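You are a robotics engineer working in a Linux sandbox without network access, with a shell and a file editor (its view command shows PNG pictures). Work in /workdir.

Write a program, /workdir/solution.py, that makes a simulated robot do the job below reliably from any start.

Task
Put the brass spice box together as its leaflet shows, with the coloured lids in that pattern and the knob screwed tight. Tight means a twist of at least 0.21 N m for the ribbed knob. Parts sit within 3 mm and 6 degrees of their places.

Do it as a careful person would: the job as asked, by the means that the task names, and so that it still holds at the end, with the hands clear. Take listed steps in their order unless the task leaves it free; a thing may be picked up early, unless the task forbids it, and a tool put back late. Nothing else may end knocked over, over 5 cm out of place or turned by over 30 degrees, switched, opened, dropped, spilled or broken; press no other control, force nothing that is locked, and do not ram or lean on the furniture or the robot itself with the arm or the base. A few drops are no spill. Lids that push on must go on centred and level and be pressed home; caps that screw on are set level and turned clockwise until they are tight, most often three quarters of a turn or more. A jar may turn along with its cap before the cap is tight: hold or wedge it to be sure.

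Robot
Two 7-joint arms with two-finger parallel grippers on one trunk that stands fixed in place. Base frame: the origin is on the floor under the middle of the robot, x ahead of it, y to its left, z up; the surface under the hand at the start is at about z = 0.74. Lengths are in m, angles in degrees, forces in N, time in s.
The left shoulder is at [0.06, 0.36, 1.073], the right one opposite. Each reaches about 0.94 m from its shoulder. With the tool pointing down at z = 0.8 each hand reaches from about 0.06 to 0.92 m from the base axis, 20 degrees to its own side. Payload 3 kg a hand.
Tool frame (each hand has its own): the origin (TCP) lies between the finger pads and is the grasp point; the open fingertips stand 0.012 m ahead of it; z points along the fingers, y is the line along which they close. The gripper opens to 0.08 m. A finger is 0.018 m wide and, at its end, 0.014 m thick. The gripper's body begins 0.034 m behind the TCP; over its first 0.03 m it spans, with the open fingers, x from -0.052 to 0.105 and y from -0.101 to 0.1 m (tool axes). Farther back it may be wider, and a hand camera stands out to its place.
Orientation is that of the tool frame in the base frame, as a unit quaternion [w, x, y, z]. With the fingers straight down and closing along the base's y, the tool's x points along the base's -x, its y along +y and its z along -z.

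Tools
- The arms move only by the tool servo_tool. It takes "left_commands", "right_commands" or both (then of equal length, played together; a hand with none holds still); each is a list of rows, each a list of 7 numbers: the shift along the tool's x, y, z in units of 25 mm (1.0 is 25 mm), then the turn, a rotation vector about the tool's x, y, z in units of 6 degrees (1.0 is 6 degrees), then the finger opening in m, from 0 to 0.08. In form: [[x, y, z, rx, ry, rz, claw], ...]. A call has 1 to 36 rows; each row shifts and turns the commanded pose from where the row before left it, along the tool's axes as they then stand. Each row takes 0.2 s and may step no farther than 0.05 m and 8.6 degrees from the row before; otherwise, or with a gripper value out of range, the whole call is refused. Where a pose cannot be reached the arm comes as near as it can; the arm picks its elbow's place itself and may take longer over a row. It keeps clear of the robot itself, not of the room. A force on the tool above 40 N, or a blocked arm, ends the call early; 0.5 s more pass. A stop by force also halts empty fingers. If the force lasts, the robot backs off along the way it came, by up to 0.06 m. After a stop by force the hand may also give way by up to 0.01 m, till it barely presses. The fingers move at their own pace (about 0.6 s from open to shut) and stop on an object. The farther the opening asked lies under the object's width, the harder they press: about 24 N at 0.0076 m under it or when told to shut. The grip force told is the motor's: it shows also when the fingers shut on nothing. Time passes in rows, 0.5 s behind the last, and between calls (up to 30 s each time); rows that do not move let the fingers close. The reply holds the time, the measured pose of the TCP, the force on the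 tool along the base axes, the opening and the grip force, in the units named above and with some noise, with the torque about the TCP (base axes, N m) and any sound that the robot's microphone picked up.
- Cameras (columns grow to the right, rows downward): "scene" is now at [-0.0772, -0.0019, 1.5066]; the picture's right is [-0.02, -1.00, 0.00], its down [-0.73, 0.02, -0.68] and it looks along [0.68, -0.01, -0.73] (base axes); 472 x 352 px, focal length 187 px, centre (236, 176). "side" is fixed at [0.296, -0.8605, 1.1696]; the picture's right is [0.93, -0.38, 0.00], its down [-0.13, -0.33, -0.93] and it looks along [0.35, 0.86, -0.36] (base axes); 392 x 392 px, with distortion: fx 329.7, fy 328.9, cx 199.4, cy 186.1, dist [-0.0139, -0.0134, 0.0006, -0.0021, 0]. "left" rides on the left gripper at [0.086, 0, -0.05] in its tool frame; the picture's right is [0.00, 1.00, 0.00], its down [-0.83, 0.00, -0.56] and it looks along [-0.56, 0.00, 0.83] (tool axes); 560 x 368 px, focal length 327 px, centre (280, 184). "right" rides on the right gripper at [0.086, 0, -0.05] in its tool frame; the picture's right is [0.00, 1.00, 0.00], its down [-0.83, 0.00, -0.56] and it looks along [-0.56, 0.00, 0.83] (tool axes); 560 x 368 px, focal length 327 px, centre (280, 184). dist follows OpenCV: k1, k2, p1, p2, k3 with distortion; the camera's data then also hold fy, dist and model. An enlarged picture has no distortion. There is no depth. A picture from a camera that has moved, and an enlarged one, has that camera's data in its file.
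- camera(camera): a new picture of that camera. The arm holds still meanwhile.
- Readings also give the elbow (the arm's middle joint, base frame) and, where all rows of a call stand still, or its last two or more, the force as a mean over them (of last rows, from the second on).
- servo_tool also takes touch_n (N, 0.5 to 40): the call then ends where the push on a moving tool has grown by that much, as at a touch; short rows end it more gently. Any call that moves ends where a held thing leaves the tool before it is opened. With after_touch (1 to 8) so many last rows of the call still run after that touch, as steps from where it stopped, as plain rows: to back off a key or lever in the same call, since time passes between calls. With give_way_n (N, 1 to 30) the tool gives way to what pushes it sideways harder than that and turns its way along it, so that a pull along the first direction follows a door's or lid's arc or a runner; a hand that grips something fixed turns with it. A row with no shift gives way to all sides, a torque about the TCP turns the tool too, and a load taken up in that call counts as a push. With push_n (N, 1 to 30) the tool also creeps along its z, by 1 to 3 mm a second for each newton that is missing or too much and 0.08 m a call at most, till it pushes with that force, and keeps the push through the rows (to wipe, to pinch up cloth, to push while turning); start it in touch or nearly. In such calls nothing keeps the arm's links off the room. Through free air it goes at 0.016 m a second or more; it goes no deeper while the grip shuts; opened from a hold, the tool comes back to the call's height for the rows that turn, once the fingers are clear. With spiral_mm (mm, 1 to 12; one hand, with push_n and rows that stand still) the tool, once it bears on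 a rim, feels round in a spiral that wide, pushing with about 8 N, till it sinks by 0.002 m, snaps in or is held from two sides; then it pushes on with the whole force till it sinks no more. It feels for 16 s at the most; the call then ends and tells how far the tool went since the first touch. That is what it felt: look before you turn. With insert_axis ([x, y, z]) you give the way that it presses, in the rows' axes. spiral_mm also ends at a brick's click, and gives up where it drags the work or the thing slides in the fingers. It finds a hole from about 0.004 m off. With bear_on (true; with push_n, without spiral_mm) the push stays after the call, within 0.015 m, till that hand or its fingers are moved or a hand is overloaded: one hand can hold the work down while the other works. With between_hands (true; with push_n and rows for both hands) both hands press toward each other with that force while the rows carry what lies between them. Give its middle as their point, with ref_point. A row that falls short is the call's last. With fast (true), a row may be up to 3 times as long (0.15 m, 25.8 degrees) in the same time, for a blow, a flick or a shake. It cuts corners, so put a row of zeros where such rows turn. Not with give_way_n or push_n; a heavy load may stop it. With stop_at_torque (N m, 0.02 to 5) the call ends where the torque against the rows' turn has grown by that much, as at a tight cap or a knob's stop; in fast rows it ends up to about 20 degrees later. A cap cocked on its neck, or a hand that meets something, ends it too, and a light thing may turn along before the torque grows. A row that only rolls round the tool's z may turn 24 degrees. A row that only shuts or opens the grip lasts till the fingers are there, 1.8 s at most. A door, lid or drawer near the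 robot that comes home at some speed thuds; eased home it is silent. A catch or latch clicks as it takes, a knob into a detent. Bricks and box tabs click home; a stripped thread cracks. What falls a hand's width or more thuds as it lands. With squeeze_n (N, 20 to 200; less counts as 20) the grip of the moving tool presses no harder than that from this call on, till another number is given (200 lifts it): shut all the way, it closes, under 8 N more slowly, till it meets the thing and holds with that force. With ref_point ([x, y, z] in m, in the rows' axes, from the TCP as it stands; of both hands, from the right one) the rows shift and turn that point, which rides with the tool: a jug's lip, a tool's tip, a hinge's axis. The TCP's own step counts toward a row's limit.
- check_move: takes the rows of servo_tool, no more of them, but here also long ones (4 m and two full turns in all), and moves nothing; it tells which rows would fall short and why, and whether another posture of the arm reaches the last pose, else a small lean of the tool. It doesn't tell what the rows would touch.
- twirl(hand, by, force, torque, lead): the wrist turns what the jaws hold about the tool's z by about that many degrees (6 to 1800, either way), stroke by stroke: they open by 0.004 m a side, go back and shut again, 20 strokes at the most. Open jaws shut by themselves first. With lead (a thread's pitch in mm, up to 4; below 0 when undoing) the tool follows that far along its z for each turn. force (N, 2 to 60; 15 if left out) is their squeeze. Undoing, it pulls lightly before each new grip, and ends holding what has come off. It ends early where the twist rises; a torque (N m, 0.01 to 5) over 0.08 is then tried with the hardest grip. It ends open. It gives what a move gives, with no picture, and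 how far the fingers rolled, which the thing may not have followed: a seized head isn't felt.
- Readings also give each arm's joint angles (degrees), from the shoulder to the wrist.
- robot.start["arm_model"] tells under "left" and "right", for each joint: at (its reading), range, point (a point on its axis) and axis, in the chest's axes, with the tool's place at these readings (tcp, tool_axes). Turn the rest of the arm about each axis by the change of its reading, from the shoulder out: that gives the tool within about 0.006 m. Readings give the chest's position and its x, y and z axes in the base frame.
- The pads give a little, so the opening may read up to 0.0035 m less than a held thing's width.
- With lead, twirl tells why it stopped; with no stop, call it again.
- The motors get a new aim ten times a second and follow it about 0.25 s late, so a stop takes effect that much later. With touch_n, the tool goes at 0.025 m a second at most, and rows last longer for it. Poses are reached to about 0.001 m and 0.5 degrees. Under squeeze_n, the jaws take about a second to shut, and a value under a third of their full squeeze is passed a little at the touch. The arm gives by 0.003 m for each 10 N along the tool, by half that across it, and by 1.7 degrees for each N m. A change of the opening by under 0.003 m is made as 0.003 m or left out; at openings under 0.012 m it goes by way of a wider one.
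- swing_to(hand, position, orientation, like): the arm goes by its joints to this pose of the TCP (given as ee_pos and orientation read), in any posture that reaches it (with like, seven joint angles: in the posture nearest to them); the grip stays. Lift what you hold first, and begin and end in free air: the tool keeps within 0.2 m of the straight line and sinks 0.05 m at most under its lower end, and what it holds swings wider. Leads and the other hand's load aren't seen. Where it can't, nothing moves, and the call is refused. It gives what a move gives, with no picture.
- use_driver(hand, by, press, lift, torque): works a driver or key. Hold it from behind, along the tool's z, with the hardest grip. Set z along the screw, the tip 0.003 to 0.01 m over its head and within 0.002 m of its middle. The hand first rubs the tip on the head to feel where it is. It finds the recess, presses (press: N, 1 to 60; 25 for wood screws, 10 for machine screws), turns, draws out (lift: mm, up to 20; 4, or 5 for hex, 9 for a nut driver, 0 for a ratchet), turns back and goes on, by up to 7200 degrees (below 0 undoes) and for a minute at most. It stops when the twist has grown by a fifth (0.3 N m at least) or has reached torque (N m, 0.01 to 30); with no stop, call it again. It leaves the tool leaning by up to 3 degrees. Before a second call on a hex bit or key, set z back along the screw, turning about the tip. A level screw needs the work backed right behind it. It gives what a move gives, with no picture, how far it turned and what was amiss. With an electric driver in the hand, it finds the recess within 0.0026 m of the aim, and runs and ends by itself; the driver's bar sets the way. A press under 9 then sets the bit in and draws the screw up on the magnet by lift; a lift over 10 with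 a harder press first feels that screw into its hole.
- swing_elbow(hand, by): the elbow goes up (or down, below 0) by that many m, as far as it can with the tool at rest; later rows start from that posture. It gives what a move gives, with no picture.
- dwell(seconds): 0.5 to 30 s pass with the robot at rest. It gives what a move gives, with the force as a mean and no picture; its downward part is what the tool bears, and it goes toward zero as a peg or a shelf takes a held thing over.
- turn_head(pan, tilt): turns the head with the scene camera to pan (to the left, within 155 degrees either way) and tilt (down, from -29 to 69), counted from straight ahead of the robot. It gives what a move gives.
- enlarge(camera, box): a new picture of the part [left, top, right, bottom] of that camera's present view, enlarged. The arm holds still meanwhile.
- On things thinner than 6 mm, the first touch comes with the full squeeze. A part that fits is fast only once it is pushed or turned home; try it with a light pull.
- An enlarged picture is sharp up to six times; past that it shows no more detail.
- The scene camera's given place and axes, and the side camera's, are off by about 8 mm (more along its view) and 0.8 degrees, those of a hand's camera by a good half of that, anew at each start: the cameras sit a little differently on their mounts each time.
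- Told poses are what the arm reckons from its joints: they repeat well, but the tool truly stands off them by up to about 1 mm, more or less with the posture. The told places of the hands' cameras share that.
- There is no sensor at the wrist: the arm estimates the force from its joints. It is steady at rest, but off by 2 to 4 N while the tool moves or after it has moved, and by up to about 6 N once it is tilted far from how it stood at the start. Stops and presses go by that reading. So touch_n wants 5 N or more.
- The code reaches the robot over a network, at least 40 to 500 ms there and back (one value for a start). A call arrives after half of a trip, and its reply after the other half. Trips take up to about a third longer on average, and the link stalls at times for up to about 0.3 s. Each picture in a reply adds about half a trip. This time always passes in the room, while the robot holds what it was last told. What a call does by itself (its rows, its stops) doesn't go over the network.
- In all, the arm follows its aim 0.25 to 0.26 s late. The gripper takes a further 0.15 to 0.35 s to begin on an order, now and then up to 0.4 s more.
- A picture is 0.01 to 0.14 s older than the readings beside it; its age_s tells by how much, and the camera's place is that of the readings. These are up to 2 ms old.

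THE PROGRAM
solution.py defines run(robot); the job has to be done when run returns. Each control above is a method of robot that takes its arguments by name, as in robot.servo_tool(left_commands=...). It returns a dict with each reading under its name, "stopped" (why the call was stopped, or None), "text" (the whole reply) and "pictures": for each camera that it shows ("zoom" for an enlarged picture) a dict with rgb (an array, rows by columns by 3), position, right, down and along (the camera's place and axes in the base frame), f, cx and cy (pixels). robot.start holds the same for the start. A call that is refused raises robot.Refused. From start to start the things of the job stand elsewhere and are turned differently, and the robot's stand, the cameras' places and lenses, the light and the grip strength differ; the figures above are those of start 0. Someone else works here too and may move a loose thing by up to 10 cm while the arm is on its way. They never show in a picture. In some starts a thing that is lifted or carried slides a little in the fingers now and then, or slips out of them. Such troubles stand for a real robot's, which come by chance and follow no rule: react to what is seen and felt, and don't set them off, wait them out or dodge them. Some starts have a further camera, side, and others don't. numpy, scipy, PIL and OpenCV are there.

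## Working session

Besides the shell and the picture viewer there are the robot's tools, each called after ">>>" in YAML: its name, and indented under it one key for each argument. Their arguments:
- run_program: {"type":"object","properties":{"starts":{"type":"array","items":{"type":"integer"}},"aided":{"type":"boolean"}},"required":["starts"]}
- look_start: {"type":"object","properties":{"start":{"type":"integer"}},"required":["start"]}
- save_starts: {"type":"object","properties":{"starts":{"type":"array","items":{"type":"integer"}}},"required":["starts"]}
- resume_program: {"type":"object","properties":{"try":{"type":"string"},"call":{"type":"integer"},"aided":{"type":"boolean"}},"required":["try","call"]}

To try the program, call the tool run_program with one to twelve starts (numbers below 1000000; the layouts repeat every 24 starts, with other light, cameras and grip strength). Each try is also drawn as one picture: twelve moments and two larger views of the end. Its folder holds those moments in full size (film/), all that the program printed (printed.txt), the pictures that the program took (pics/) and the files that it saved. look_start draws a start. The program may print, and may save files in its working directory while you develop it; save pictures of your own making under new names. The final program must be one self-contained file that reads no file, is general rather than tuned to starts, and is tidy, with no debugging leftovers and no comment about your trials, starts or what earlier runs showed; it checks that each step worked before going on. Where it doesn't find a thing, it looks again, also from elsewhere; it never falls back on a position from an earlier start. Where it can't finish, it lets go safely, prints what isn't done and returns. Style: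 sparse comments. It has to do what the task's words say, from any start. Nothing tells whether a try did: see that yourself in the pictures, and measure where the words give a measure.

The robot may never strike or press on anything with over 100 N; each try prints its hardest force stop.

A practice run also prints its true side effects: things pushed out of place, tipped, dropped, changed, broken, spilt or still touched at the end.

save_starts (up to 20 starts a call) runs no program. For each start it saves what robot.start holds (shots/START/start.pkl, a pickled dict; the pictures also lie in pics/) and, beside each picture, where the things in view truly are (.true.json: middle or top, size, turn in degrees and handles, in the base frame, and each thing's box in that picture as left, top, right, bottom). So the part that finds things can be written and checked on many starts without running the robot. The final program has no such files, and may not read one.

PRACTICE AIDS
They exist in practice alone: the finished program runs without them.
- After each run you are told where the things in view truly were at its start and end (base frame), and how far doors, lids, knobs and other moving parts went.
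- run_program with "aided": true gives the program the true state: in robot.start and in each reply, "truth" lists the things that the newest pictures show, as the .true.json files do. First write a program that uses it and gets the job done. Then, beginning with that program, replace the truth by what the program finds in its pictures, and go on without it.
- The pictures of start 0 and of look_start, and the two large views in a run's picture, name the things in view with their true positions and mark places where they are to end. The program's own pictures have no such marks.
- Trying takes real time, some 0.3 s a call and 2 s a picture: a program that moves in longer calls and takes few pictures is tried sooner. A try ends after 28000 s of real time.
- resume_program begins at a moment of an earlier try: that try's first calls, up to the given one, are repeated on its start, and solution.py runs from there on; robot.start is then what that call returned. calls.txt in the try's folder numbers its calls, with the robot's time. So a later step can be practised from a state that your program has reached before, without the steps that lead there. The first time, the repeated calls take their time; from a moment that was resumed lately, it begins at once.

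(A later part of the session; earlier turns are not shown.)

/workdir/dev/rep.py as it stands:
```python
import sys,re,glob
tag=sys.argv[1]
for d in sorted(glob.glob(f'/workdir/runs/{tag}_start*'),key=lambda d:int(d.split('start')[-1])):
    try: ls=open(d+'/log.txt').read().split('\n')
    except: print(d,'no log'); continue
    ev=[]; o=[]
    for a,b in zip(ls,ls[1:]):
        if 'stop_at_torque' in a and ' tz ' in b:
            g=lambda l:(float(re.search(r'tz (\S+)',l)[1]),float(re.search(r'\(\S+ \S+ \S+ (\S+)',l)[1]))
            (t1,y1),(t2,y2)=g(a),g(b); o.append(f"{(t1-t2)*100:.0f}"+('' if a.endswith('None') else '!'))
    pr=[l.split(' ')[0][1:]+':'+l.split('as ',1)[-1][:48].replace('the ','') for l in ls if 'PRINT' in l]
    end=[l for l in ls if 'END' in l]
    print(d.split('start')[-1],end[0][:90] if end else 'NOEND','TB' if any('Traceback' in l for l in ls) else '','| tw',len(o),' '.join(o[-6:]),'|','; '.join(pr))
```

>>> run_program:
  starts: [48,53,55,56,59,61,62,63,65,66,70,71]
  aided: true

```text
start 48: the program ran to its end; ended at 990 s after 739 calls; force stops 0; side effects: none; picture: runs/027_start48/film.png
truly, at the start (base frame, m): round spice tin middle [0.485, -0.001, 0.755], turned 14.0 degrees; spice cup middle [0.741, 0.031, 0.757], turned -170.0 degrees; spice cup middle [0.546, -0.264, 0.757], turned 83.0 degrees; spice cup middle [0.611, -0.266, 0.757], turned 71.0 degrees; spice cup middle [0.602, -0.175, 0.757], turned 74.0 degrees; spice cup middle [0.637, -0.343, 0.757], turned 154.0 degrees; spice cup middle [0.376, -0.217, 0.757], turned 130.0 degrees; spice cup middle [0.815, -0.278, 0.757], turned 46.0 degrees; white cup lid middle [0.653, 0.027, 0.75], turned 79.0 degrees; red cup lid middle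 [0.396, -0.301, 0.75], turned -120.0 degrees; green cup lid middle [0.759, -0.072, 0.75], turned 61.0 degrees; blue cup lid middle [0.717, -0.259, 0.75], turned 178.0 degrees; red cup lid middle [0.942, -0.275, 0.75], turned -29.0 degrees; green cup lid middle [0.765, -0.349, 0.75], turned -14.0 degrees; blue cup lid middle [0.676, -0.058, 0.75], turned -164.0 degrees; glazed cover middle [0.598, 0.251, 0.773], turned -89.0 degrees
truly, at the end (base frame, m): round spice tin middle [0.485, -0.001, 0.755], turned 14.0 degrees; spice cup middle [0.446, 0.039, 0.761], turned -149.0 degrees; spice cup middle [0.47, -0.054, 0.761], turned 124.0 degrees; spice cup middle [0.524, -0.041, 0.761], turned 176.0 degrees; spice cup middle [0.54, 0.013, 0.761], turned 58.0 degrees; spice cup middle [0.499, 0.053, 0.761], turned -180.0 degrees; spice cup middle [0.485, -0.001, 0.761], turned 161.0 degrees; spice cup middle [0.43, -0.015, 0.761], turned -157.0 degrees; white cup lid middle [0.485, -0.001, 0.782], turned 53.0 degrees; red cup lid middle [0.47, -0.054, 0.782], turned -74.0 degrees; green cup lid middle [0.446, 0.039, 0.782], turned 123.0 degrees; blue cup lid middle [0.54, 0.013, 0.782], turned -137.0 degrees; red cup lid middle [0.5, 0.053, 0.782], turned 16.0 degrees; green cup lid middle [0.524, -0.042, 0.785], turned 31.0 degrees; blue cup lid middle [0.43, -0.015, 0.782], turned -132.0 degrees; glazed cover middle [0.485, -0.002, 0.795], turned -151.0 degrees

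start 53: the program ran to its end; ended at 1225 s after 862 calls; force stops 0; side effects: none; picture: runs/027_start53/film.png
truly, at the start (base frame, m): round spice tin middle [0.58, 0.009, 0.755], turned -83.0 degrees; spice cup middle [0.417, -0.061, 0.757], turned 146.0 degrees; spice cup middle [0.693, -0.145, 0.757], turned -171.0 degrees; spice cup middle [0.53, -0.264, 0.757], turned -19.0 degrees; spice cup middle [0.741, -0.053, 0.757], turned -73.0 degrees; spice cup middle [0.722, -0.261, 0.757], turned 126.0 degrees; spice cup middle [0.555, -0.351, 0.757], turned 85.0 degrees; spice cup middle [0.645, -0.276, 0.757], turned 102.0 degrees; white cup lid middle [0.909, -0.257, 0.75], turned -85.0 degrees; red cup lid middle [0.375, -0.24, 0.75], turned 159.0 degrees; green cup lid middle [0.552, -0.184, 0.75], turned -15.0 degrees; blue cup lid middle [0.76, 0.069, 0.75], turned 52.0 degrees; red cup lid middle [0.83, -0.276, 0.75], turned 24.0 degrees; green cup lid middle [0.667, -0.349, 0.75], turned -34.0 degrees; blue cup lid middle [0.761, -0.17, 0.75], turned 105.0 degrees; glazed cover middle [0.607, 0.245, 0.773], turned -90.0 degrees
truly, at the end (base frame, m): round spice tin middle [0.58, 0.008, 0.755], turned -83.0 degrees; spice cup middle [0.581, 0.008, 0.761], turned 157.0 degrees; spice cup middle [0.573, 0.063, 0.761], turned -71.0 degrees; spice cup middle [0.588, -0.048, 0.761], turned 16.0 degrees; spice cup middle [0.536, -0.026, 0.761], turned 92.0 degrees; spice cup middle [0.529, 0.029, 0.761], turned -112.0 degrees; spice cup middle [0.632, -0.014, 0.761], turned 21.0 degrees; spice cup middle [0.625, 0.042, 0.761], turned 125.0 degrees; white cup lid middle [0.581, 0.009, 0.782], turned -24.0 degrees;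 red cup lid middle [0.588, -0.048, 0.782], turned -176.0 degrees; green cup lid middle [0.632, -0.014, 0.782], turned 12.0 degrees; blue cup lid middle [0.536, -0.027, 0.782], turned 21.0 degrees; red cup lid middle [0.574, 0.064, 0.782], turned 40.0 degrees; green cup lid middle [0.529, 0.03, 0.782], turned -33.0 degrees; blue cup lid middle [0.625, 0.042, 0.782], turned 141.0 degrees; glazed cover middle [0.581, 0.008, 0.795], turned -136.0 degrees

start 55: the program ran to its end; ended at 989 s after 718 calls; force stops 0; side effects: none; picture: runs/027_start55/film.png
truly, at the start (base frame, m): round spice tin middle [0.607, 0.0, 0.755], turned -90.0 degrees; spice cup middle [0.596, -0.155, 0.757], turned -42.0 degrees; spice cup middle [0.564, -0.27, 0.757], turned 176.0 degrees; spice cup middle [0.641, -0.372, 0.757], turned -6.0 degrees; spice cup middle [0.912, -0.291, 0.757], turned 102.0 degrees; spice cup middle [0.821, -0.359, 0.757], turned -72.0 degrees; spice cup middle [0.448, 0.012, 0.757], turned 21.0 degrees; spice cup middle [0.75, 0.092, 0.757], turned -48.0 degrees; white cup lid middle [0.744, -0.085, 0.75], turned 92.0 degrees; red cup lid middle [0.435, -0.208, 0.75], turned 178.0 degrees; green cup lid middle [0.842, -0.263, 0.75], turned -23.0 degrees; blue cup lid middle [0.744, 0.01, 0.75], turned -10.0 degrees; red cup lid middle [0.75, -0.301, 0.75], turned 102.0 degrees; green cup lid middle [0.642, -0.233, 0.75], turned 153.0 degrees; blue cup lid middle [0.767, -0.213, 0.75], turned 75.0 degrees; glazed cover middle [0.549, 0.23, 0.773], turned -84.0 degrees
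truly, at the end (base frame, m): round spice tin middle [0.607, 0.0, 0.755], turned -90.0 degrees; spice cup middle [0.656, -0.028, 0.761], turned -73.0 degrees; spice cup middle [0.607, 0.0, 0.761], turned -136.0 degrees; spice cup middle [0.656, 0.028, 0.761], turned -40.0 degrees; spice cup middle [0.558, -0.028, 0.761], turned -65.0 degrees; spice cup middle [0.559, 0.029, 0.761], turned 57.0 degrees; spice cup middle [0.607, -0.056, 0.761], turned 11.0 degrees; spice cup middle [0.607, 0.057, 0.761], turned -71.0 degrees; white cup lid middle [0.607, 0.0, 0.782], turned 119.0 degrees; red cup lid middle [0.607, -0.055, 0.782], turned -160.0 degrees; green cup lid middle [0.559, 0.029, 0.782], turned 30.0 degrees; blue cup lid middle [0.557, -0.028, 0.782], turned -50.0 degrees; red cup lid middle [0.607, 0.056, 0.782], turned 150.0 degrees; green cup lid middle [0.656, -0.027, 0.782], turned -175.0 degrees; blue cup lid middle [0.656, 0.028, 0.782], turned 111.0 degrees; glazed cover middle [0.607, -0.001, 0.795], turned -143.0 degrees

start 56: the program ran to its end; ended at 1237 s after 861 calls; force stops 0; side effects: none; picture: runs/027_start56/film.png
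truly, at the start (base frame, m): round spice tin middle [0.647, 0.1, 0.755], turned -92.0 degrees; spice cup middle [0.582, -0.049, 0.757], turned 26.0 degrees; spice cup middle [0.583, -0.169, 0.757], turned 86.0 degrees; spice cup middle [0.432, -0.133, 0.757], turned -133.0 degrees; spice cup middle [0.649, -0.079, 0.757], turned 85.0 degrees; spice cup middle [0.727, -0.145, 0.757], turned 76.0 degrees; spice cup middle [0.662, -0.234, 0.757], turned 86.0 degrees; spice cup middle [0.873, -0.205, 0.757], turned 5.0 degrees; white cup lid middle [0.429, 0.016, 0.75], turned 6.0 degrees; red cup lid middle [0.732, -0.045, 0.75], turned -130.0 degrees; green cup lid middle [0.79, -0.149, 0.75], turned 88.0 degrees; blue cup lid middle [0.821, 0.201, 0.75], turned -75.0 degrees; red cup lid middle [0.771, -0.263, 0.75], turned -54.0 degrees; green cup lid middle [0.509, -0.161, 0.75], turned 50.0 degrees; blue cup lid middle [0.805, 0.054, 0.75], turned 67.0 degrees; glazed cover middle [0.561, 0.339, 0.773], turned -86.0 degrees
truly, at the end (base frame, m): round spice tin middle [0.646, 0.099, 0.755], turned -92.0 degrees; spice cup middle [0.694, 0.07, 0.761], turned 151.0 degrees; spice cup middle [0.644, 0.043, 0.761], turned 115.0 degrees; spice cup middle [0.646, 0.098, 0.761], turned -111.0 degrees; spice cup middle [0.696, 0.125, 0.761], turned 16.0 degrees; spice cup middle [0.599, 0.129, 0.761], turned -174.0 degrees; spice cup middle [0.648, 0.155, 0.761], turned 140.0 degrees; spice cup middle [0.597, 0.073, 0.761], turned 176.0 degrees; white cup lid middle [0.647, 0.098, 0.782], turned 9.0 degrees; red cup lid middle [0.648, 0.156, 0.782], turned -98.0 degrees; green cup lid middle [0.6, 0.128, 0.782], turned 130.0 degrees; blue cup lid middle [0.697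, 0.125, 0.782], turned -113.0 degrees; red cup lid middle [0.645, 0.043, 0.782], turned -19.0 degrees; green cup lid middle [0.695, 0.069, 0.782], turned 75.0 degrees; blue cup lid middle [0.597, 0.073, 0.782], turned 94.0 degrees; glazed cover middle [0.645, 0.099, 0.795], turned -122.0 degrees

start 59: the program ran to its end; ended at 938 s after 615 calls; force stops 0; side effects: none; picture: runs/027_start59/film.png
truly, at the start (base frame, m): round spice tin middle [0.489, 0.072, 0.755], turned -44.0 degrees; spice cup middle [0.863, -0.201, 0.757], turned 72.0 degrees; spice cup middle [0.505, -0.113, 0.757], turned -39.0 degrees; spice cup middle [0.425, -0.268, 0.757], turned -4.0 degrees; spice cup middle [0.733, -0.132, 0.757], turned -77.0 degrees; spice cup middle [0.589, -0.113, 0.757], turned -55.0 degrees; spice cup middle [0.603, -0.241, 0.757], turned 57.0 degrees; spice cup middle [0.661, -0.116, 0.757], turned -156.0 degrees; white cup lid middle [0.717, 0.2, 0.75], turned -43.0 degrees; red cup lid middle [0.771, -0.205, 0.75], turned -91.0 degrees; green cup lid middle [0.35, -0.141, 0.75], turned -110.0 degrees; blue cup lid middle [0.739, 0.123, 0.75], turned 124.0 degrees; red cup lid middle [0.877, -0.267, 0.75], turned 170.0 degrees; green cup lid middle [0.71, -0.241, 0.75], turned 99.0 degrees; blue cup lid middle [0.706, 0.04, 0.75], turned 44.0 degrees; glazed cover middle [0.54, 0.331, 0.773], turned -85.0 degrees
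truly, at the end (base frame, m): round spice tin middle [0.489, 0.071, 0.755], turned -44.0 degrees; spice cup middle [0.436, 0.056, 0.761], turned -142.0 degrees; spice cup middle [0.475, 0.017, 0.761], turned -11.0 degrees; spice cup middle [0.489, 0.071, 0.761], turned 49.0 degrees; spice cup middle [0.45, 0.11, 0.761], turned 20.0 degrees; spice cup middle [0.543, 0.086, 0.761], turned -77.0 degrees; spice cup middle [0.53, 0.032, 0.761], turned 159.0 degrees; spice cup middle [0.503, 0.125, 0.761], turned -116.0 degrees; white cup lid middle [0.49, 0.07, 0.782], turned -78.0 degrees; red cup lid middle [0.476, 0.016, 0.782], turned -46.0 degrees; green cup lid middle [0.53, 0.032, 0.782], turned -92.0 degrees; blue cup lid middle [0.544, 0.085, 0.782], turned 91.0 degrees; red cup lid middle [0.503, 0.125, 0.782], turned -144.0 degrees; green cup lid middle [0.45, 0.109, 0.782], turned 154.0 degrees; blue cup lid middle [0.436, 0.056, 0.782], turned 16.0 degrees; glazed cover middle [0.49, 0.072, 0.795], turned -139.0 degrees

start 61: the program ran to its end; ended at 828 s after 635 calls; force stops 0; side effects: none; picture: runs/027_start61/film.png
truly, at the start (base frame, m): round spice tin middle [0.512, 0.0, 0.755], turned 117.0 degrees; spice cup middle [0.579, -0.353, 0.757], turned -103.0 degrees; spice cup middle [0.624, -0.246, 0.757], turned -13.0 degrees; spice cup middle [0.504, -0.276, 0.757], turned 43.0 degrees; spice cup middle [0.738, 0.07, 0.757], turned 20.0 degrees; spice cup middle [0.719, -0.202, 0.757], turned -138.0 degrees; spice cup middle [0.697, -0.089, 0.757], turned -28.0 degrees; spice cup middle [0.549, -0.179, 0.757], turned -76.0 degrees; white cup lid middle [0.744, -0.019, 0.75], turned -166.0 degrees; red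 cup lid middle [0.861, -0.347, 0.75], turned -169.0 degrees; green cup lid middle [0.783, -0.374, 0.75], turned 153.0 degrees; blue cup lid middle [0.813, -0.016, 0.75], turned 92.0 degrees; red cup lid middle [0.795, -0.219, 0.75], turned 61.0 degrees; green cup lid middle [0.651, -0.371, 0.75], turned 171.0 degrees; blue cup lid middle [0.748, -0.294, 0.75], turned -148.0 degrees; glazed cover middle [0.668, 0.25, 0.773], turned -89.0 degrees
truly, at the end (base frame, m): round spice tin middle [0.512, -0.001, 0.755], turned 118.0 degrees; spice cup middle [0.538, -0.05, 0.761], turned -80.0 degrees; spice cup middle [0.542, 0.046, 0.761], turned 22.0 degrees; spice cup middle [0.513, -0.001, 0.761], turned 86.0 degrees; spice cup middle [0.482, -0.049, 0.761], turned -51.0 degrees; spice cup middle [0.487, 0.048, 0.761], turned -57.0 degrees; spice cup middle [0.457, 0.002, 0.761], turned -63.0 degrees; spice cup middle [0.569, -0.003, 0.761], turned -105.0 degrees; white cup lid middle [0.513, -0.001, 0.782], turned -138.0 degrees; red cup lid middle [0.486, 0.049, 0.782], turned 88.0 degrees; green cup lid middle [0.456, 0.002, 0.782], turned -172.0 degrees; blue cup lid middle [0.483, -0.048, 0.782], turned 116.0 degrees; red cup lid middle [0.537, -0.05, 0.782], turned 99.0 degrees; green cup lid middle [0.569, -0.003, 0.782], turned -145.0 degrees; blue cup lid middle [0.543, 0.047, 0.782], turned -98.0 degrees; glazed cover middle [0.513, -0.001, 0.795], turned -135.0 degrees

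start 62: the program ran to its end; ended at 815 s after 616 calls; force stops 0; side effects: none; picture: runs/027_start62/film.png
truly, at the start (base frame, m): round spice tin middle [0.607, 0.021, 0.755], turned -95.0 degrees; spice cup middle [0.591, -0.128, 0.757], turned 74.0 degrees; spice cup middle [0.44, 0.053, 0.757], turned 119.0 degrees; spice cup middle [0.392, -0.183, 0.757], turned 58.0 degrees; spice cup middle [0.528, -0.2, 0.757], turned 163.0 degrees; spice cup middle [0.316, -0.271, 0.757], turned 99.0 degrees; spice cup middle [0.729, -0.361, 0.757], turned 119.0 degrees; spice cup middle [0.639, -0.297, 0.757], turned 33.0 degrees; white cup lid middle [0.764, -0.064, 0.75], turned 92.0 degrees; red cup lid middle [0.726, -0.275, 0.75], turned 80.0 degrees; green cup lid middle [0.867, -0.337, 0.75], turned 109.0 degrees; blue cup lid middle [0.754, 0.077, 0.75], turned -14.0 degrees; red cup lid middle [0.907, -0.234, 0.75], turned 81.0 degrees; green cup lid middle [0.741, -0.203, 0.75], turned -149.0 degrees; blue cup lid middle [0.511, -0.13, 0.75], turned -150.0 degrees; glazed cover middle [0.615, 0.245, 0.773], turned -87.0 degrees
truly, at the end (base frame, m): round spice tin middle [0.607, 0.02, 0.755], turned -96.0 degrees; spice cup middle [0.613, 0.075, 0.761], turned 113.0 degrees; spice cup middle [0.653, -0.013, 0.761], turned 160.0 degrees; spice cup middle [0.602, -0.036, 0.761], turned 77.0 degrees; spice cup middle [0.659, 0.043, 0.761], turned 163.0 degrees; spice cup middle [0.607, 0.02, 0.761], turned 130.0 degrees; spice cup middle [0.557, -0.003, 0.761], turned -86.0 degrees; spice cup middle [0.562, 0.053, 0.761], turned 152.0 degrees; white cup lid middle [0.608, 0.02, 0.782], turned 141.0 degrees; red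 cup lid middle [0.602, -0.036, 0.782], turned 119.0 degrees; green cup lid middle [0.563, 0.052, 0.782], turned -174.0 degrees; blue cup lid middle [0.558, -0.003, 0.782], turned -51.0 degrees; red cup lid middle [0.613, 0.076, 0.782], turned 123.0 degrees; green cup lid middle [0.653, -0.014, 0.782], turned -117.0 degrees; blue cup lid middle [0.659, 0.042, 0.782], turned -128.0 degrees; glazed cover middle [0.608, 0.02, 0.795], turned -123.0 degrees

start 63: the program ran to its end; ended at 792 s after 632 calls; force stops 0; side effects: none; picture: runs/027_start63/film.png
truly, at the start (base frame, m): round spice tin middle [0.651, -0.036, 0.755], turned 97.0 degrees; spice cup middle [0.48, -0.091, 0.757], turned -99.0 degrees; spice cup middle [0.454, -0.337, 0.757], turned -42.0 degrees; spice cup middle [0.484, -0.171, 0.757], turned -8.0 degrees; spice cup middle [0.651, -0.199, 0.757], turned 108.0 degrees; spice cup middle [0.628, -0.296, 0.757], turned 109.0 degrees; spice cup middle [0.637, -0.397, 0.757], turned 91.0 degrees; spice cup middle [0.358, -0.313, 0.757], turned -139.0 degrees; white cup lid middle [0.801, -0.149, 0.75], turned 93.0 degrees; red cup lid middle [0.733, -0.217, 0.75], turned -14.0 degrees; green cup lid middle [0.554, -0.222, 0.75], turned -62.0 degrees; blue cup lid middle [0.812, 0.017, 0.75], turned -118.0 degrees; red cup lid middle [0.79, -0.29, 0.75], turned -55.0 degrees; green cup lid middle [0.731, -0.415, 0.75], turned -78.0 degrees; blue cup lid middle [0.802, -0.081, 0.75], turned -66.0 degrees; glazed cover middle [0.657, 0.195, 0.773], turned -90.0 degrees
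truly, at the end (base frame, m): round spice tin middle [0.651, -0.036, 0.755], turned 97.0 degrees; spice cup middle [0.695, -0.003, 0.761], turned -106.0 degrees; spice cup middle [0.657, -0.092, 0.761], turned -2.0 degrees; spice cup middle [0.702, -0.058, 0.761], turned -62.0 degrees; spice cup middle [0.606, -0.07, 0.761], turned -85.0 degrees; spice cup middle [0.644, 0.019, 0.761], turned 175.0 degrees; spice cup middle [0.599, -0.014, 0.761], turned 43.0 degrees; spice cup middle [0.651, -0.037, 0.761], turned -103.0 degrees; white cup lid middle [0.651, -0.036, 0.782], turned 121.0 degrees; red cup lid middle [0.657, -0.092, 0.782], turned 13.0 degrees; green cup lid middle [0.702, -0.058, 0.782], turned -38.0 degrees; blue cup lid middle [0.606, -0.07, 0.782], turned -71.0 degrees; red cup lid middle [0.644, 0.02, 0.782], turned -12.0 degrees; green cup lid middle [0.598, -0.015, 0.782], turned -71.0 degrees; blue cup lid middle [0.696, -0.003, 0.782], turned -45.0 degrees; glazed cover middle [0.65, -0.036, 0.795], turned -137.0 degrees

start 65: the program ran to its end; ended at 1128 s after 751 calls; force stops 0; side effects: none; picture: runs/027_start65/film.png
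truly, at the start (base frame, m): round spice tin middle [0.614, 0.024, 0.755], turned 175.0 degrees; spice cup middle [0.8, -0.138, 0.757], turned -76.0 degrees; spice cup middle [0.508, -0.377, 0.757], turned -63.0 degrees; spice cup middle [0.557, -0.285, 0.757], turned 34.0 degrees; spice cup middle [0.626, -0.156, 0.757], turned 129.0 degrees; spice cup middle [0.633, -0.248, 0.757], turned 68.0 degrees; spice cup middle [0.598, -0.359, 0.757], turned 81.0 degrees; spice cup middle [0.816, 0.047, 0.757], turned -94.0 degrees; white cup lid middle [0.794, 0.124, 0.75], turned -85.0 degrees; red cup lid middle [0.496, -0.154, 0.75], turned -77.0 degrees; green cup lid middle [0.824, -0.296, 0.75], turned -154.0 degrees; blue cup lid middle [0.825, -0.061, 0.75], turned 47.0 degrees; red cup lid middle [0.804, -0.367, 0.75], turned -97.0 degrees; green cup lid middle [0.904, -0.273, 0.75], turned 37.0 degrees; blue cup lid middle [0.719, -0.239, 0.75], turned -103.0 degrees; glazed cover middle [0.657, 0.245, 0.773], turned -90.0 degrees
truly, at the end (base frame, m): round spice tin middle [0.614, 0.024, 0.755], turned 175.0 degrees; spice cup middle [0.559, 0.028, 0.761], turned -110.0 degrees; spice cup middle [0.615, 0.023, 0.761], turned 12.0 degrees; spice cup middle [0.638, -0.027, 0.761], turned 87.0 degrees; spice cup middle [0.591, 0.075, 0.761], turned -156.0 degrees; spice cup middle [0.647, 0.07, 0.761], turned 104.0 degrees; spice cup middle [0.671, 0.019, 0.761], turned 145.0 degrees; spice cup middle [0.582, -0.023, 0.761], turned -43.0 degrees; white cup lid middle [0.615, 0.023, 0.782], turned -114.0 degrees; red cup lid middle [0.639, -0.027, 0.782], turned -57.0 degrees; green cup lid middle [0.671, 0.019, 0.782], turned -112.0 degrees; blue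 cup lid middle [0.583, -0.022, 0.782], turned 58.0 degrees; red cup lid middle [0.591, 0.075, 0.782], turned -42.0 degrees; green cup lid middle [0.559, 0.028, 0.782], turned 83.0 degrees; blue cup lid middle [0.647, 0.07, 0.782], turned -62.0 degrees; glazed cover middle [0.615, 0.024, 0.795], turned -128.0 degrees

start 66: the program ran to its end; ended at 796 s after 618 calls; force stops 0; side effects: none; picture: runs/027_start66/film.png
truly, at the start (base frame, m): round spice tin middle [0.607, 0.0, 0.755], turned -90.0 degrees; spice cup middle [0.588, -0.148, 0.757], turned -57.0 degrees; spice cup middle [0.52, -0.348, 0.757], turned 34.0 degrees; spice cup middle [0.409, -0.058, 0.757], turned 56.0 degrees; spice cup middle [0.706, -0.315, 0.757], turned -176.0 degrees; spice cup middle [0.665, -0.151, 0.757], turned 132.0 degrees; spice cup middle [0.641, -0.36, 0.757], turned 173.0 degrees; spice cup middle [0.629, -0.239, 0.757], turned 69.0 degrees; white cup lid middle [0.743, -0.116, 0.75], turned 178.0 degrees; red cup lid middle [0.36, -0.222, 0.75], turned -80.0 degrees; green cup lid middle [0.458, -0.187, 0.75], turned -33.0 degrees; blue cup lid middle [0.734, 0.139, 0.75], turned 76.0 degrees; red cup lid middle [0.742, -0.241, 0.75], turned -59.0 degrees; green cup lid middle [0.775, -0.351, 0.75], turned -78.0 degrees; blue cup lid middle [0.885, -0.328, 0.75], turned 17.0 degrees; glazed cover middle [0.567, 0.227, 0.773], turned 1.0 degrees
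truly, at the end (base frame, m): round spice tin middle [0.607, 0.0, 0.755], turned -90.0 degrees; spice cup middle [0.655, -0.029, 0.761], turned -120.0 degrees; spice cup middle [0.606, 0.0, 0.761], turned 45.0 degrees; spice cup middle [0.607, -0.057, 0.761], turned 59.0 degrees; spice cup middle [0.558, -0.027, 0.761], turned 0.0 degrees; spice cup middle [0.558, 0.029, 0.761], turned -120.0 degrees; spice cup middle [0.655, 0.027, 0.761], turned 146.0 degrees; spice cup middle [0.607, 0.057, 0.761], turned 128.0 degrees; white cup lid middle [0.606, 0.0, 0.782], turned -146.0 degrees; red cup lid middle [0.607, -0.057, 0.782], turned -61.0 degrees; green cup lid middle [0.655, -0.028, 0.782], turned -12.0 degrees; blue cup lid middle [0.655, 0.027, 0.782], turned 50.0 degrees; red cup lid middle [0.607, 0.057, 0.782], turned -17.0 degrees; green cup lid middle [0.558, 0.029, 0.782], turned -17.0 degrees; blue cup lid middle [0.558, -0.027, 0.782], turned 75.0 degrees; glazed cover middle [0.607, 0.0, 0.795], turned -42.0 degrees

start 70: the program ran to its end; ended at 807 s after 609 calls; force stops 0; side effects: none; picture: runs/027_start70/film.png
truly, at the start (base frame, m): round spice tin middle [0.523, 0.091, 0.755], turned 80.0 degrees; spice cup middle [0.363, -0.03, 0.757], turned -113.0 degrees; spice cup middle [0.648, -0.157, 0.757], turned 146.0 degrees; spice cup middle [0.549, -0.251, 0.757], turned 86.0 degrees; spice cup middle [0.629, -0.063, 0.757], turned 95.0 degrees; spice cup middle [0.483, -0.079, 0.757], turned -37.0 degrees; spice cup middle [0.456, -0.24, 0.757], turned -68.0 degrees; spice cup middle [0.765, -0.268, 0.757], turned -176.0 degrees; white cup lid middle [0.757, 0.12, 0.75], turned -110.0 degrees;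 red cup lid middle [0.854, -0.248, 0.75], turned -25.0 degrees; green cup lid middle [0.784, -0.149, 0.75], turned 97.0 degrees; blue cup lid middle [0.748, 0.191, 0.75], turned -24.0 degrees; red cup lid middle [0.613, -0.268, 0.75], turned 176.0 degrees; green cup lid middle [0.703, -0.25, 0.75], turned 97.0 degrees; blue cup lid middle [0.705, -0.013, 0.75], turned 82.0 degrees; glazed cover middle [0.547, 0.34, 0.773], turned -96.0 degrees
truly, at the end (base frame, m): round spice tin middle [0.523, 0.09, 0.755], turned 80.0 degrees; spice cup middle [0.513, 0.035, 0.761], turned -103.0 degrees; spice cup middle [0.533, 0.146, 0.761], turned -172.0 degrees; spice cup middle [0.566, 0.054, 0.761], turned 179.0 degrees; spice cup middle [0.481, 0.127, 0.761], turned -173.0 degrees; spice cup middle [0.575, 0.109, 0.761], turned -59.0 degrees; spice cup middle [0.523, 0.09, 0.761], turned -3.0 degrees; spice cup middle [0.471, 0.072, 0.761], turned -12.0 degrees; white cup lid middle [0.523, 0.09, 0.782], turned -136.0 degrees; red cup lid middle [0.533, 0.145, 0.782], turned 39.0 degrees; green cup lid middle [0.481, 0.127, 0.782], turned 145.0 degrees; blue cup lid middle [0.575, 0.109, 0.782], turned -52.0 degrees; red cup lid middle [0.513, 0.036, 0.782], turned -18.0 degrees; green cup lid middle [0.566, 0.053, 0.782], turned 134.0 degrees; blue cup lid middle [0.471, 0.072, 0.782], turned 115.0 degrees; glazed cover middle [0.523, 0.09, 0.795], turned -149.0 degrees

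start 71: the program ran to its end; ended at 852 s after 643 calls; force stops 0; side effects: none; picture: runs/027_start71/film.png
truly, at the start (base frame, m): round spice tin middle [0.538, -0.036, 0.755], turned -179.0 degrees; spice cup middle [0.687, -0.304, 0.757], turned 91.0 degrees; spice cup middle [0.432, -0.4, 0.757], turned -63.0 degrees; spice cup middle [0.574, -0.387, 0.757], turned 161.0 degrees; spice cup middle [0.68, 0.022, 0.757], turned 61.0 degrees; spice cup middle [0.536, -0.232, 0.757], turned 84.0 degrees; spice cup middle [0.444, -0.247, 0.757], turned -34.0 degrees; spice cup middle [0.756, -0.301, 0.757], turned -82.0 degrees; white cup lid middle [0.809, -0.211, 0.75], turned 66.0 degrees; red cup lid middle [0.742, -0.138, 0.75], turned 145.0 degrees; green cup lid middle [0.763, -0.045, 0.75], turned -85.0 degrees; blue cup lid middle [0.815, 0.109, 0.75], turned -100.0 degrees; red cup lid middle [0.6, -0.213, 0.75], turned -83.0 degrees; green cup lid middle [0.647, -0.41, 0.75], turned -142.0 degrees; blue cup lid middle [0.873, -0.336, 0.75], turned -55.0 degrees; glazed cover middle [0.647, 0.196, 0.773], turned -93.0 degrees
truly, at the end (base frame, m): round spice tin middle [0.538, -0.036, 0.755], turned -179.0 degrees; spice cup middle [0.565, 0.013, 0.761], turned 138.0 degrees; spice cup middle [0.538, -0.036, 0.761], turned -4.0 degrees; spice cup middle [0.593, -0.034, 0.761], turned 118.0 degrees; spice cup middle [0.482, -0.036, 0.761], turned -63.0 degrees; spice cup middle [0.566, -0.083, 0.761], turned 162.0 degrees; spice cup middle [0.511, -0.084, 0.761], turned -4.0 degrees; spice cup middle [0.509, 0.013, 0.761], turned 13.0 degrees; white cup lid middle [0.538, -0.036, 0.782], turned 104.0 degrees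; red cup lid middle [0.566, 0.014, 0.782], turned 178.0 degrees; green cup lid middle [0.51, 0.014, 0.782], turned -54.0 degrees; blue cup lid middle [0.594, -0.035, 0.782], turned -125.0 degrees; red cup lid middle [0.511, -0.084, 0.782], turned -52.0 degrees; green cup lid middle [0.566, -0.083, 0.782], turned -174.0 degrees; blue cup lid middle [0.482, -0.036, 0.782], turned -4.0 degrees; glazed cover middle [0.539, -0.035, 0.795], turned -148.0 degrees
```

```bash
cd /workdir; python dev/rep.py 027 | sed -e 's/\[[0-9 ]*s\] PRINT The spice.*//' | cut -c1-420; grep -n "PICK right green lid (0.76" -A22 runs/027_start48/log.txt | head -24 | cut -c1-200; grep -n "locate green lid (0.52" runs/027_start48/log.txt | cut -c1-200
```

```text
48 [739 990s] END todo [] tight True cpu 61  | tw 15 -3 -3 3 16! -16! -10! | 366:there is no room to put red lid down.; 513:cover slipped out of fingers.; 739:
53 [862 1225s] END todo [] tight True cpu 59  | tw 15 -4 6 -2 -2! -18! 1! | 164:cup slipped out of fingers.; 353:blue lid is not where it was seen.; 396:blue lid slipped out of fingers.; 432:blue lid slipped out of fingers.; 493:red lid slipped out of fingers.; 637:orange washer slipped out of fingers.; 697:knob slipped out of fingers.; 862:
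55 [718 989s] END todo [] tight True cpu 53  | tw 15 -4 -3 0 -5! -17! -15! | 67:cup slipped out of fingers.; 96:cup is not where it was seen.; 186:cup slipped out of fingers.; 718:
56 [861 1237s] END todo [] tight True cpu 76  | tw 15 1 -5 6 -3! -2! -4! | 116:cup slipped out of fingers.; 545:orange washer slipped out of fingers.; 632:orange washer slipped out of fingers.; 861:
59 [615 938s] END todo [] tight True cpu 48  | tw 15 7 -1 0 11! 9! 6! | 615:
61 [635 828s] END todo [] tight True cpu 48  | tw 15 3 4 1 -14! -17! -12! | 635:
62 [616 815s] END todo [] tight True cpu 46  | tw 17 8 3! 6 4 2! 6! | 616:
63 [632 792s] END todo [] tight True cpu 46  | tw 15 -2 -3 -3 -20! -8! -15! | 632:
65 [751 1128s] END todo [] tight True cpu 64  | tw 15 -3 2 9 -7! 7! -9! | 213:cup slipped out of fingers.; 243:cup is not where it was seen.; 751:
66 [618 796s] END todo [] tight True cpu 48  | tw 15 -8 -1 9 -5! -2! -6! | 618:
70 [609 807s] END todo [] tight True cpu 47  | tw 15 -10 -1 13 -5! -5! 5! | 609:
71 [643 852s] END todo [] tight True cpu 47  | tw 16 6 -4 5! -1 -8! 2! | 643:
108:[280 370s] PICK right green lid (0.7660 -0.3490 0.7400 0.0 0.0 0.0) n21 (0.7660 -0.3490 0.7640 31.9 0.0 0.0) room 15 
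109-[284 375s]   locate green lid (0.7671 -0.3477 0.7367 0.0 0.0 0.0) moved [ 1.1  1.3 -3.3] score 0.60 like 0.97 T[err 2.1 1.3 dz -3.3 tilt 0]
110-[288 379s]   locate green lid (0.7694 -0.3469 0.7358 0.0 0.0 0.0) moved [ 2.3  0.8 -0.9] score 0.55 like 0.88 T[err 4.4 2.1 dz -4.2 tilt 0]
111-[292 384s]     r {'touch_n': 7} (0.7693 -0.3469 0.7624 31.8 -0.0 0.1) F [2.4, 1.7, 1.4] tz -0.04 op 0.0275 | stopped in row 5 (right hand): the force on the tool changed by as much as was asked; t
112-[294 385s]   locate green lid (0.7719 -0.3468 0.7351 0.0 0.0 0.0) moved [ 2.5 -0.  -0.7] score 0.46 like 0.87 T[err 5.9 2.2 dz -4.9 tilt 1]
113-[294 385s]   held green lid d [ 4.1  0.6 -3.6] [-0.8  2.6] score 0.73 T[err -0.4 0.6 dz -0.7 tilt 1]
114-[298 390s]   held green lid d [ 0.1 -0.5  0.1] [ 2.2 -1.9] score 0.77 T[err 0.6 -0.0 dz -0.9 tilt 1]
115-[298 390s]   locate tin (0.4854 -0.0010 0.7395 -105.4 0.0 0.0) moved [-0.2 -0.3 -0.5] score 0.58 like 0.59 T[err 0.4 -0.0 dz -0.5 tilt 0]
116-[302 396s]     r {'touch_n': 7} (0.5246 -0.0417 0.8002 80.3 0.0 0.2) F [0.6, 1.9, 1.0] tz 0.01 op 0.0116 | stopped in row 7 (right hand): the force on the tool changed by as much as was asked; the
117-[303 397s]     r {'touch_n': 10} (0.5250 -0.0409 0.7998 80.3 0.2 -0.1) F [1.1, 2.8, 0.6] tz 0.03 op 0.0116 | stopped in row 3 (right hand): the force on the tool changed by as much as was asked; t
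118-[303 397s] IN green lid (0.5242 -0.0407 0.7983 80.5 -0.1 0.0) off [ 0.8 -0.2  1.5] room 8.2
119-[306 400s]   locate green lid (0.5249 -0.0408 0.7728 0.0 0.0 0.0) moved [ 0.7 -0.2  1.2] score 0.43 like 0.80 T[err 0.9 1.2 dz 3.8 tilt 13]
120-[306 400s] PICK right blue lid (0.7180 -0.2590 0.7400 0.0 0.0 0.0) n39 (0.7180 -0.2590 0.7640 39.7 0.0 0.0) room 30 
121-[310 404s]   locate blue lid (0.7171 -0.2591 0.7397 0.0 0.0 0.0) moved [-0.9 -0.1 -0.3] score 0.86 like 0.94 T[err 0.1 -0.1 dz -0.3 tilt 0]
122-[313 407s]   locate blue lid (0.7172 -0.2596 0.7396 0.0 0.0 0.0) moved [ 0.1 -0.5 -0. ] score 0.84 like 0.75 T[err 0.2 -0.6 dz -0.4 tilt 0]
123-[317 412s]     r {'touch_n': 7} (0.7178 -0.2600 0.7636 39.7 -0.0 -0.0) F [1.1, -0.3, 0.1] tz -0.1 op 0.0278 | None
124-[319 414s]   locate blue lid (0.7177 -0.2596 0.7394 0.0 0.0 0.0) moved [ 0.1  0.5 -0.3] score 0.79 like 0.86 T[err -0.3 0.4 dz -0.6 tilt 1]
125-[319 414s]   held blue lid d [-0.6  0.5  0.3] [-0.2  2.3] score 0.80 T[err -0.1 1.2 dz -0.9 tilt 1]
126-[323 418s]   held blue lid d [ 0.9 -1.2  0.1] [ 1.6 -2.6] score 0.80 T[err 0.5 -0.7 dz -0.5 tilt 1]
127-[323 418s]   locate tin (0.4860 -0.0015 0.7394 -105.4 0.0 0.0) moved [ 0.6 -0.4 -0.6] score 0.52 like 0.57 T[err 1.0 -0.5 dz -0.6 tilt 0]
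128-[327 424s]     r {'touch_n': 7} (0.5407 0.0128 0.7956 84.2 -0.0 -0.0) F [2.5, 1.8, 0.2] tz -0.03 op 0.0116 | stopped in row 8 (right hand): the force on the tool changed by as much as was asked; t
129-[327 424s] IN blue lid (0.5401 0.0122 0.7960 83.9 -0.0 -0.0) off [ 0.6  0.6 -0.4] room 6.0
130-[330 427s]   locate blue lid (0.5408 0.0131 0.7706 0.0 0.0 0.0) moved [ 1.   0.7 -0.8] score 0.75 like 0.91 T[err 0.8 0.1 dz -1.4 tilt 0]
--
119:[306 400s]   locate green lid (0.5249 -0.0408 0.7728 0.0 0.0 0.0) moved [ 0.7 -0.2  1.2] score 0.43 like 0.80 T[err 0.9 1.2 dz 3.8 tilt 13]
207:[496 631s]   locate green lid (0.5274 -0.0422 0.7710 -105.5 0.0 0.0) moved [ 2.7 -2.  -1.8] score 0.41 like 0.91 T[err 3.4 -0.2 dz 2.0 tilt 13]
208:[496 631s]   locate green lid (0.5245 -0.0407 0.7720 -105.6 0.0 0.0) moved [ 0.2 -0.1 -0.6] score 0.56 like 0.85 T[err 0.5 1.3 dz 3.0 tilt 13]
228:[547 694s]   locate green lid (0.5263 -0.0420 0.7707 -105.5 0.0 0.0) moved [ 2.2 -1.8 -1.4] score 0.53 like 0.91 T[err 2.3 0.0 dz 1.7 tilt 13]
```

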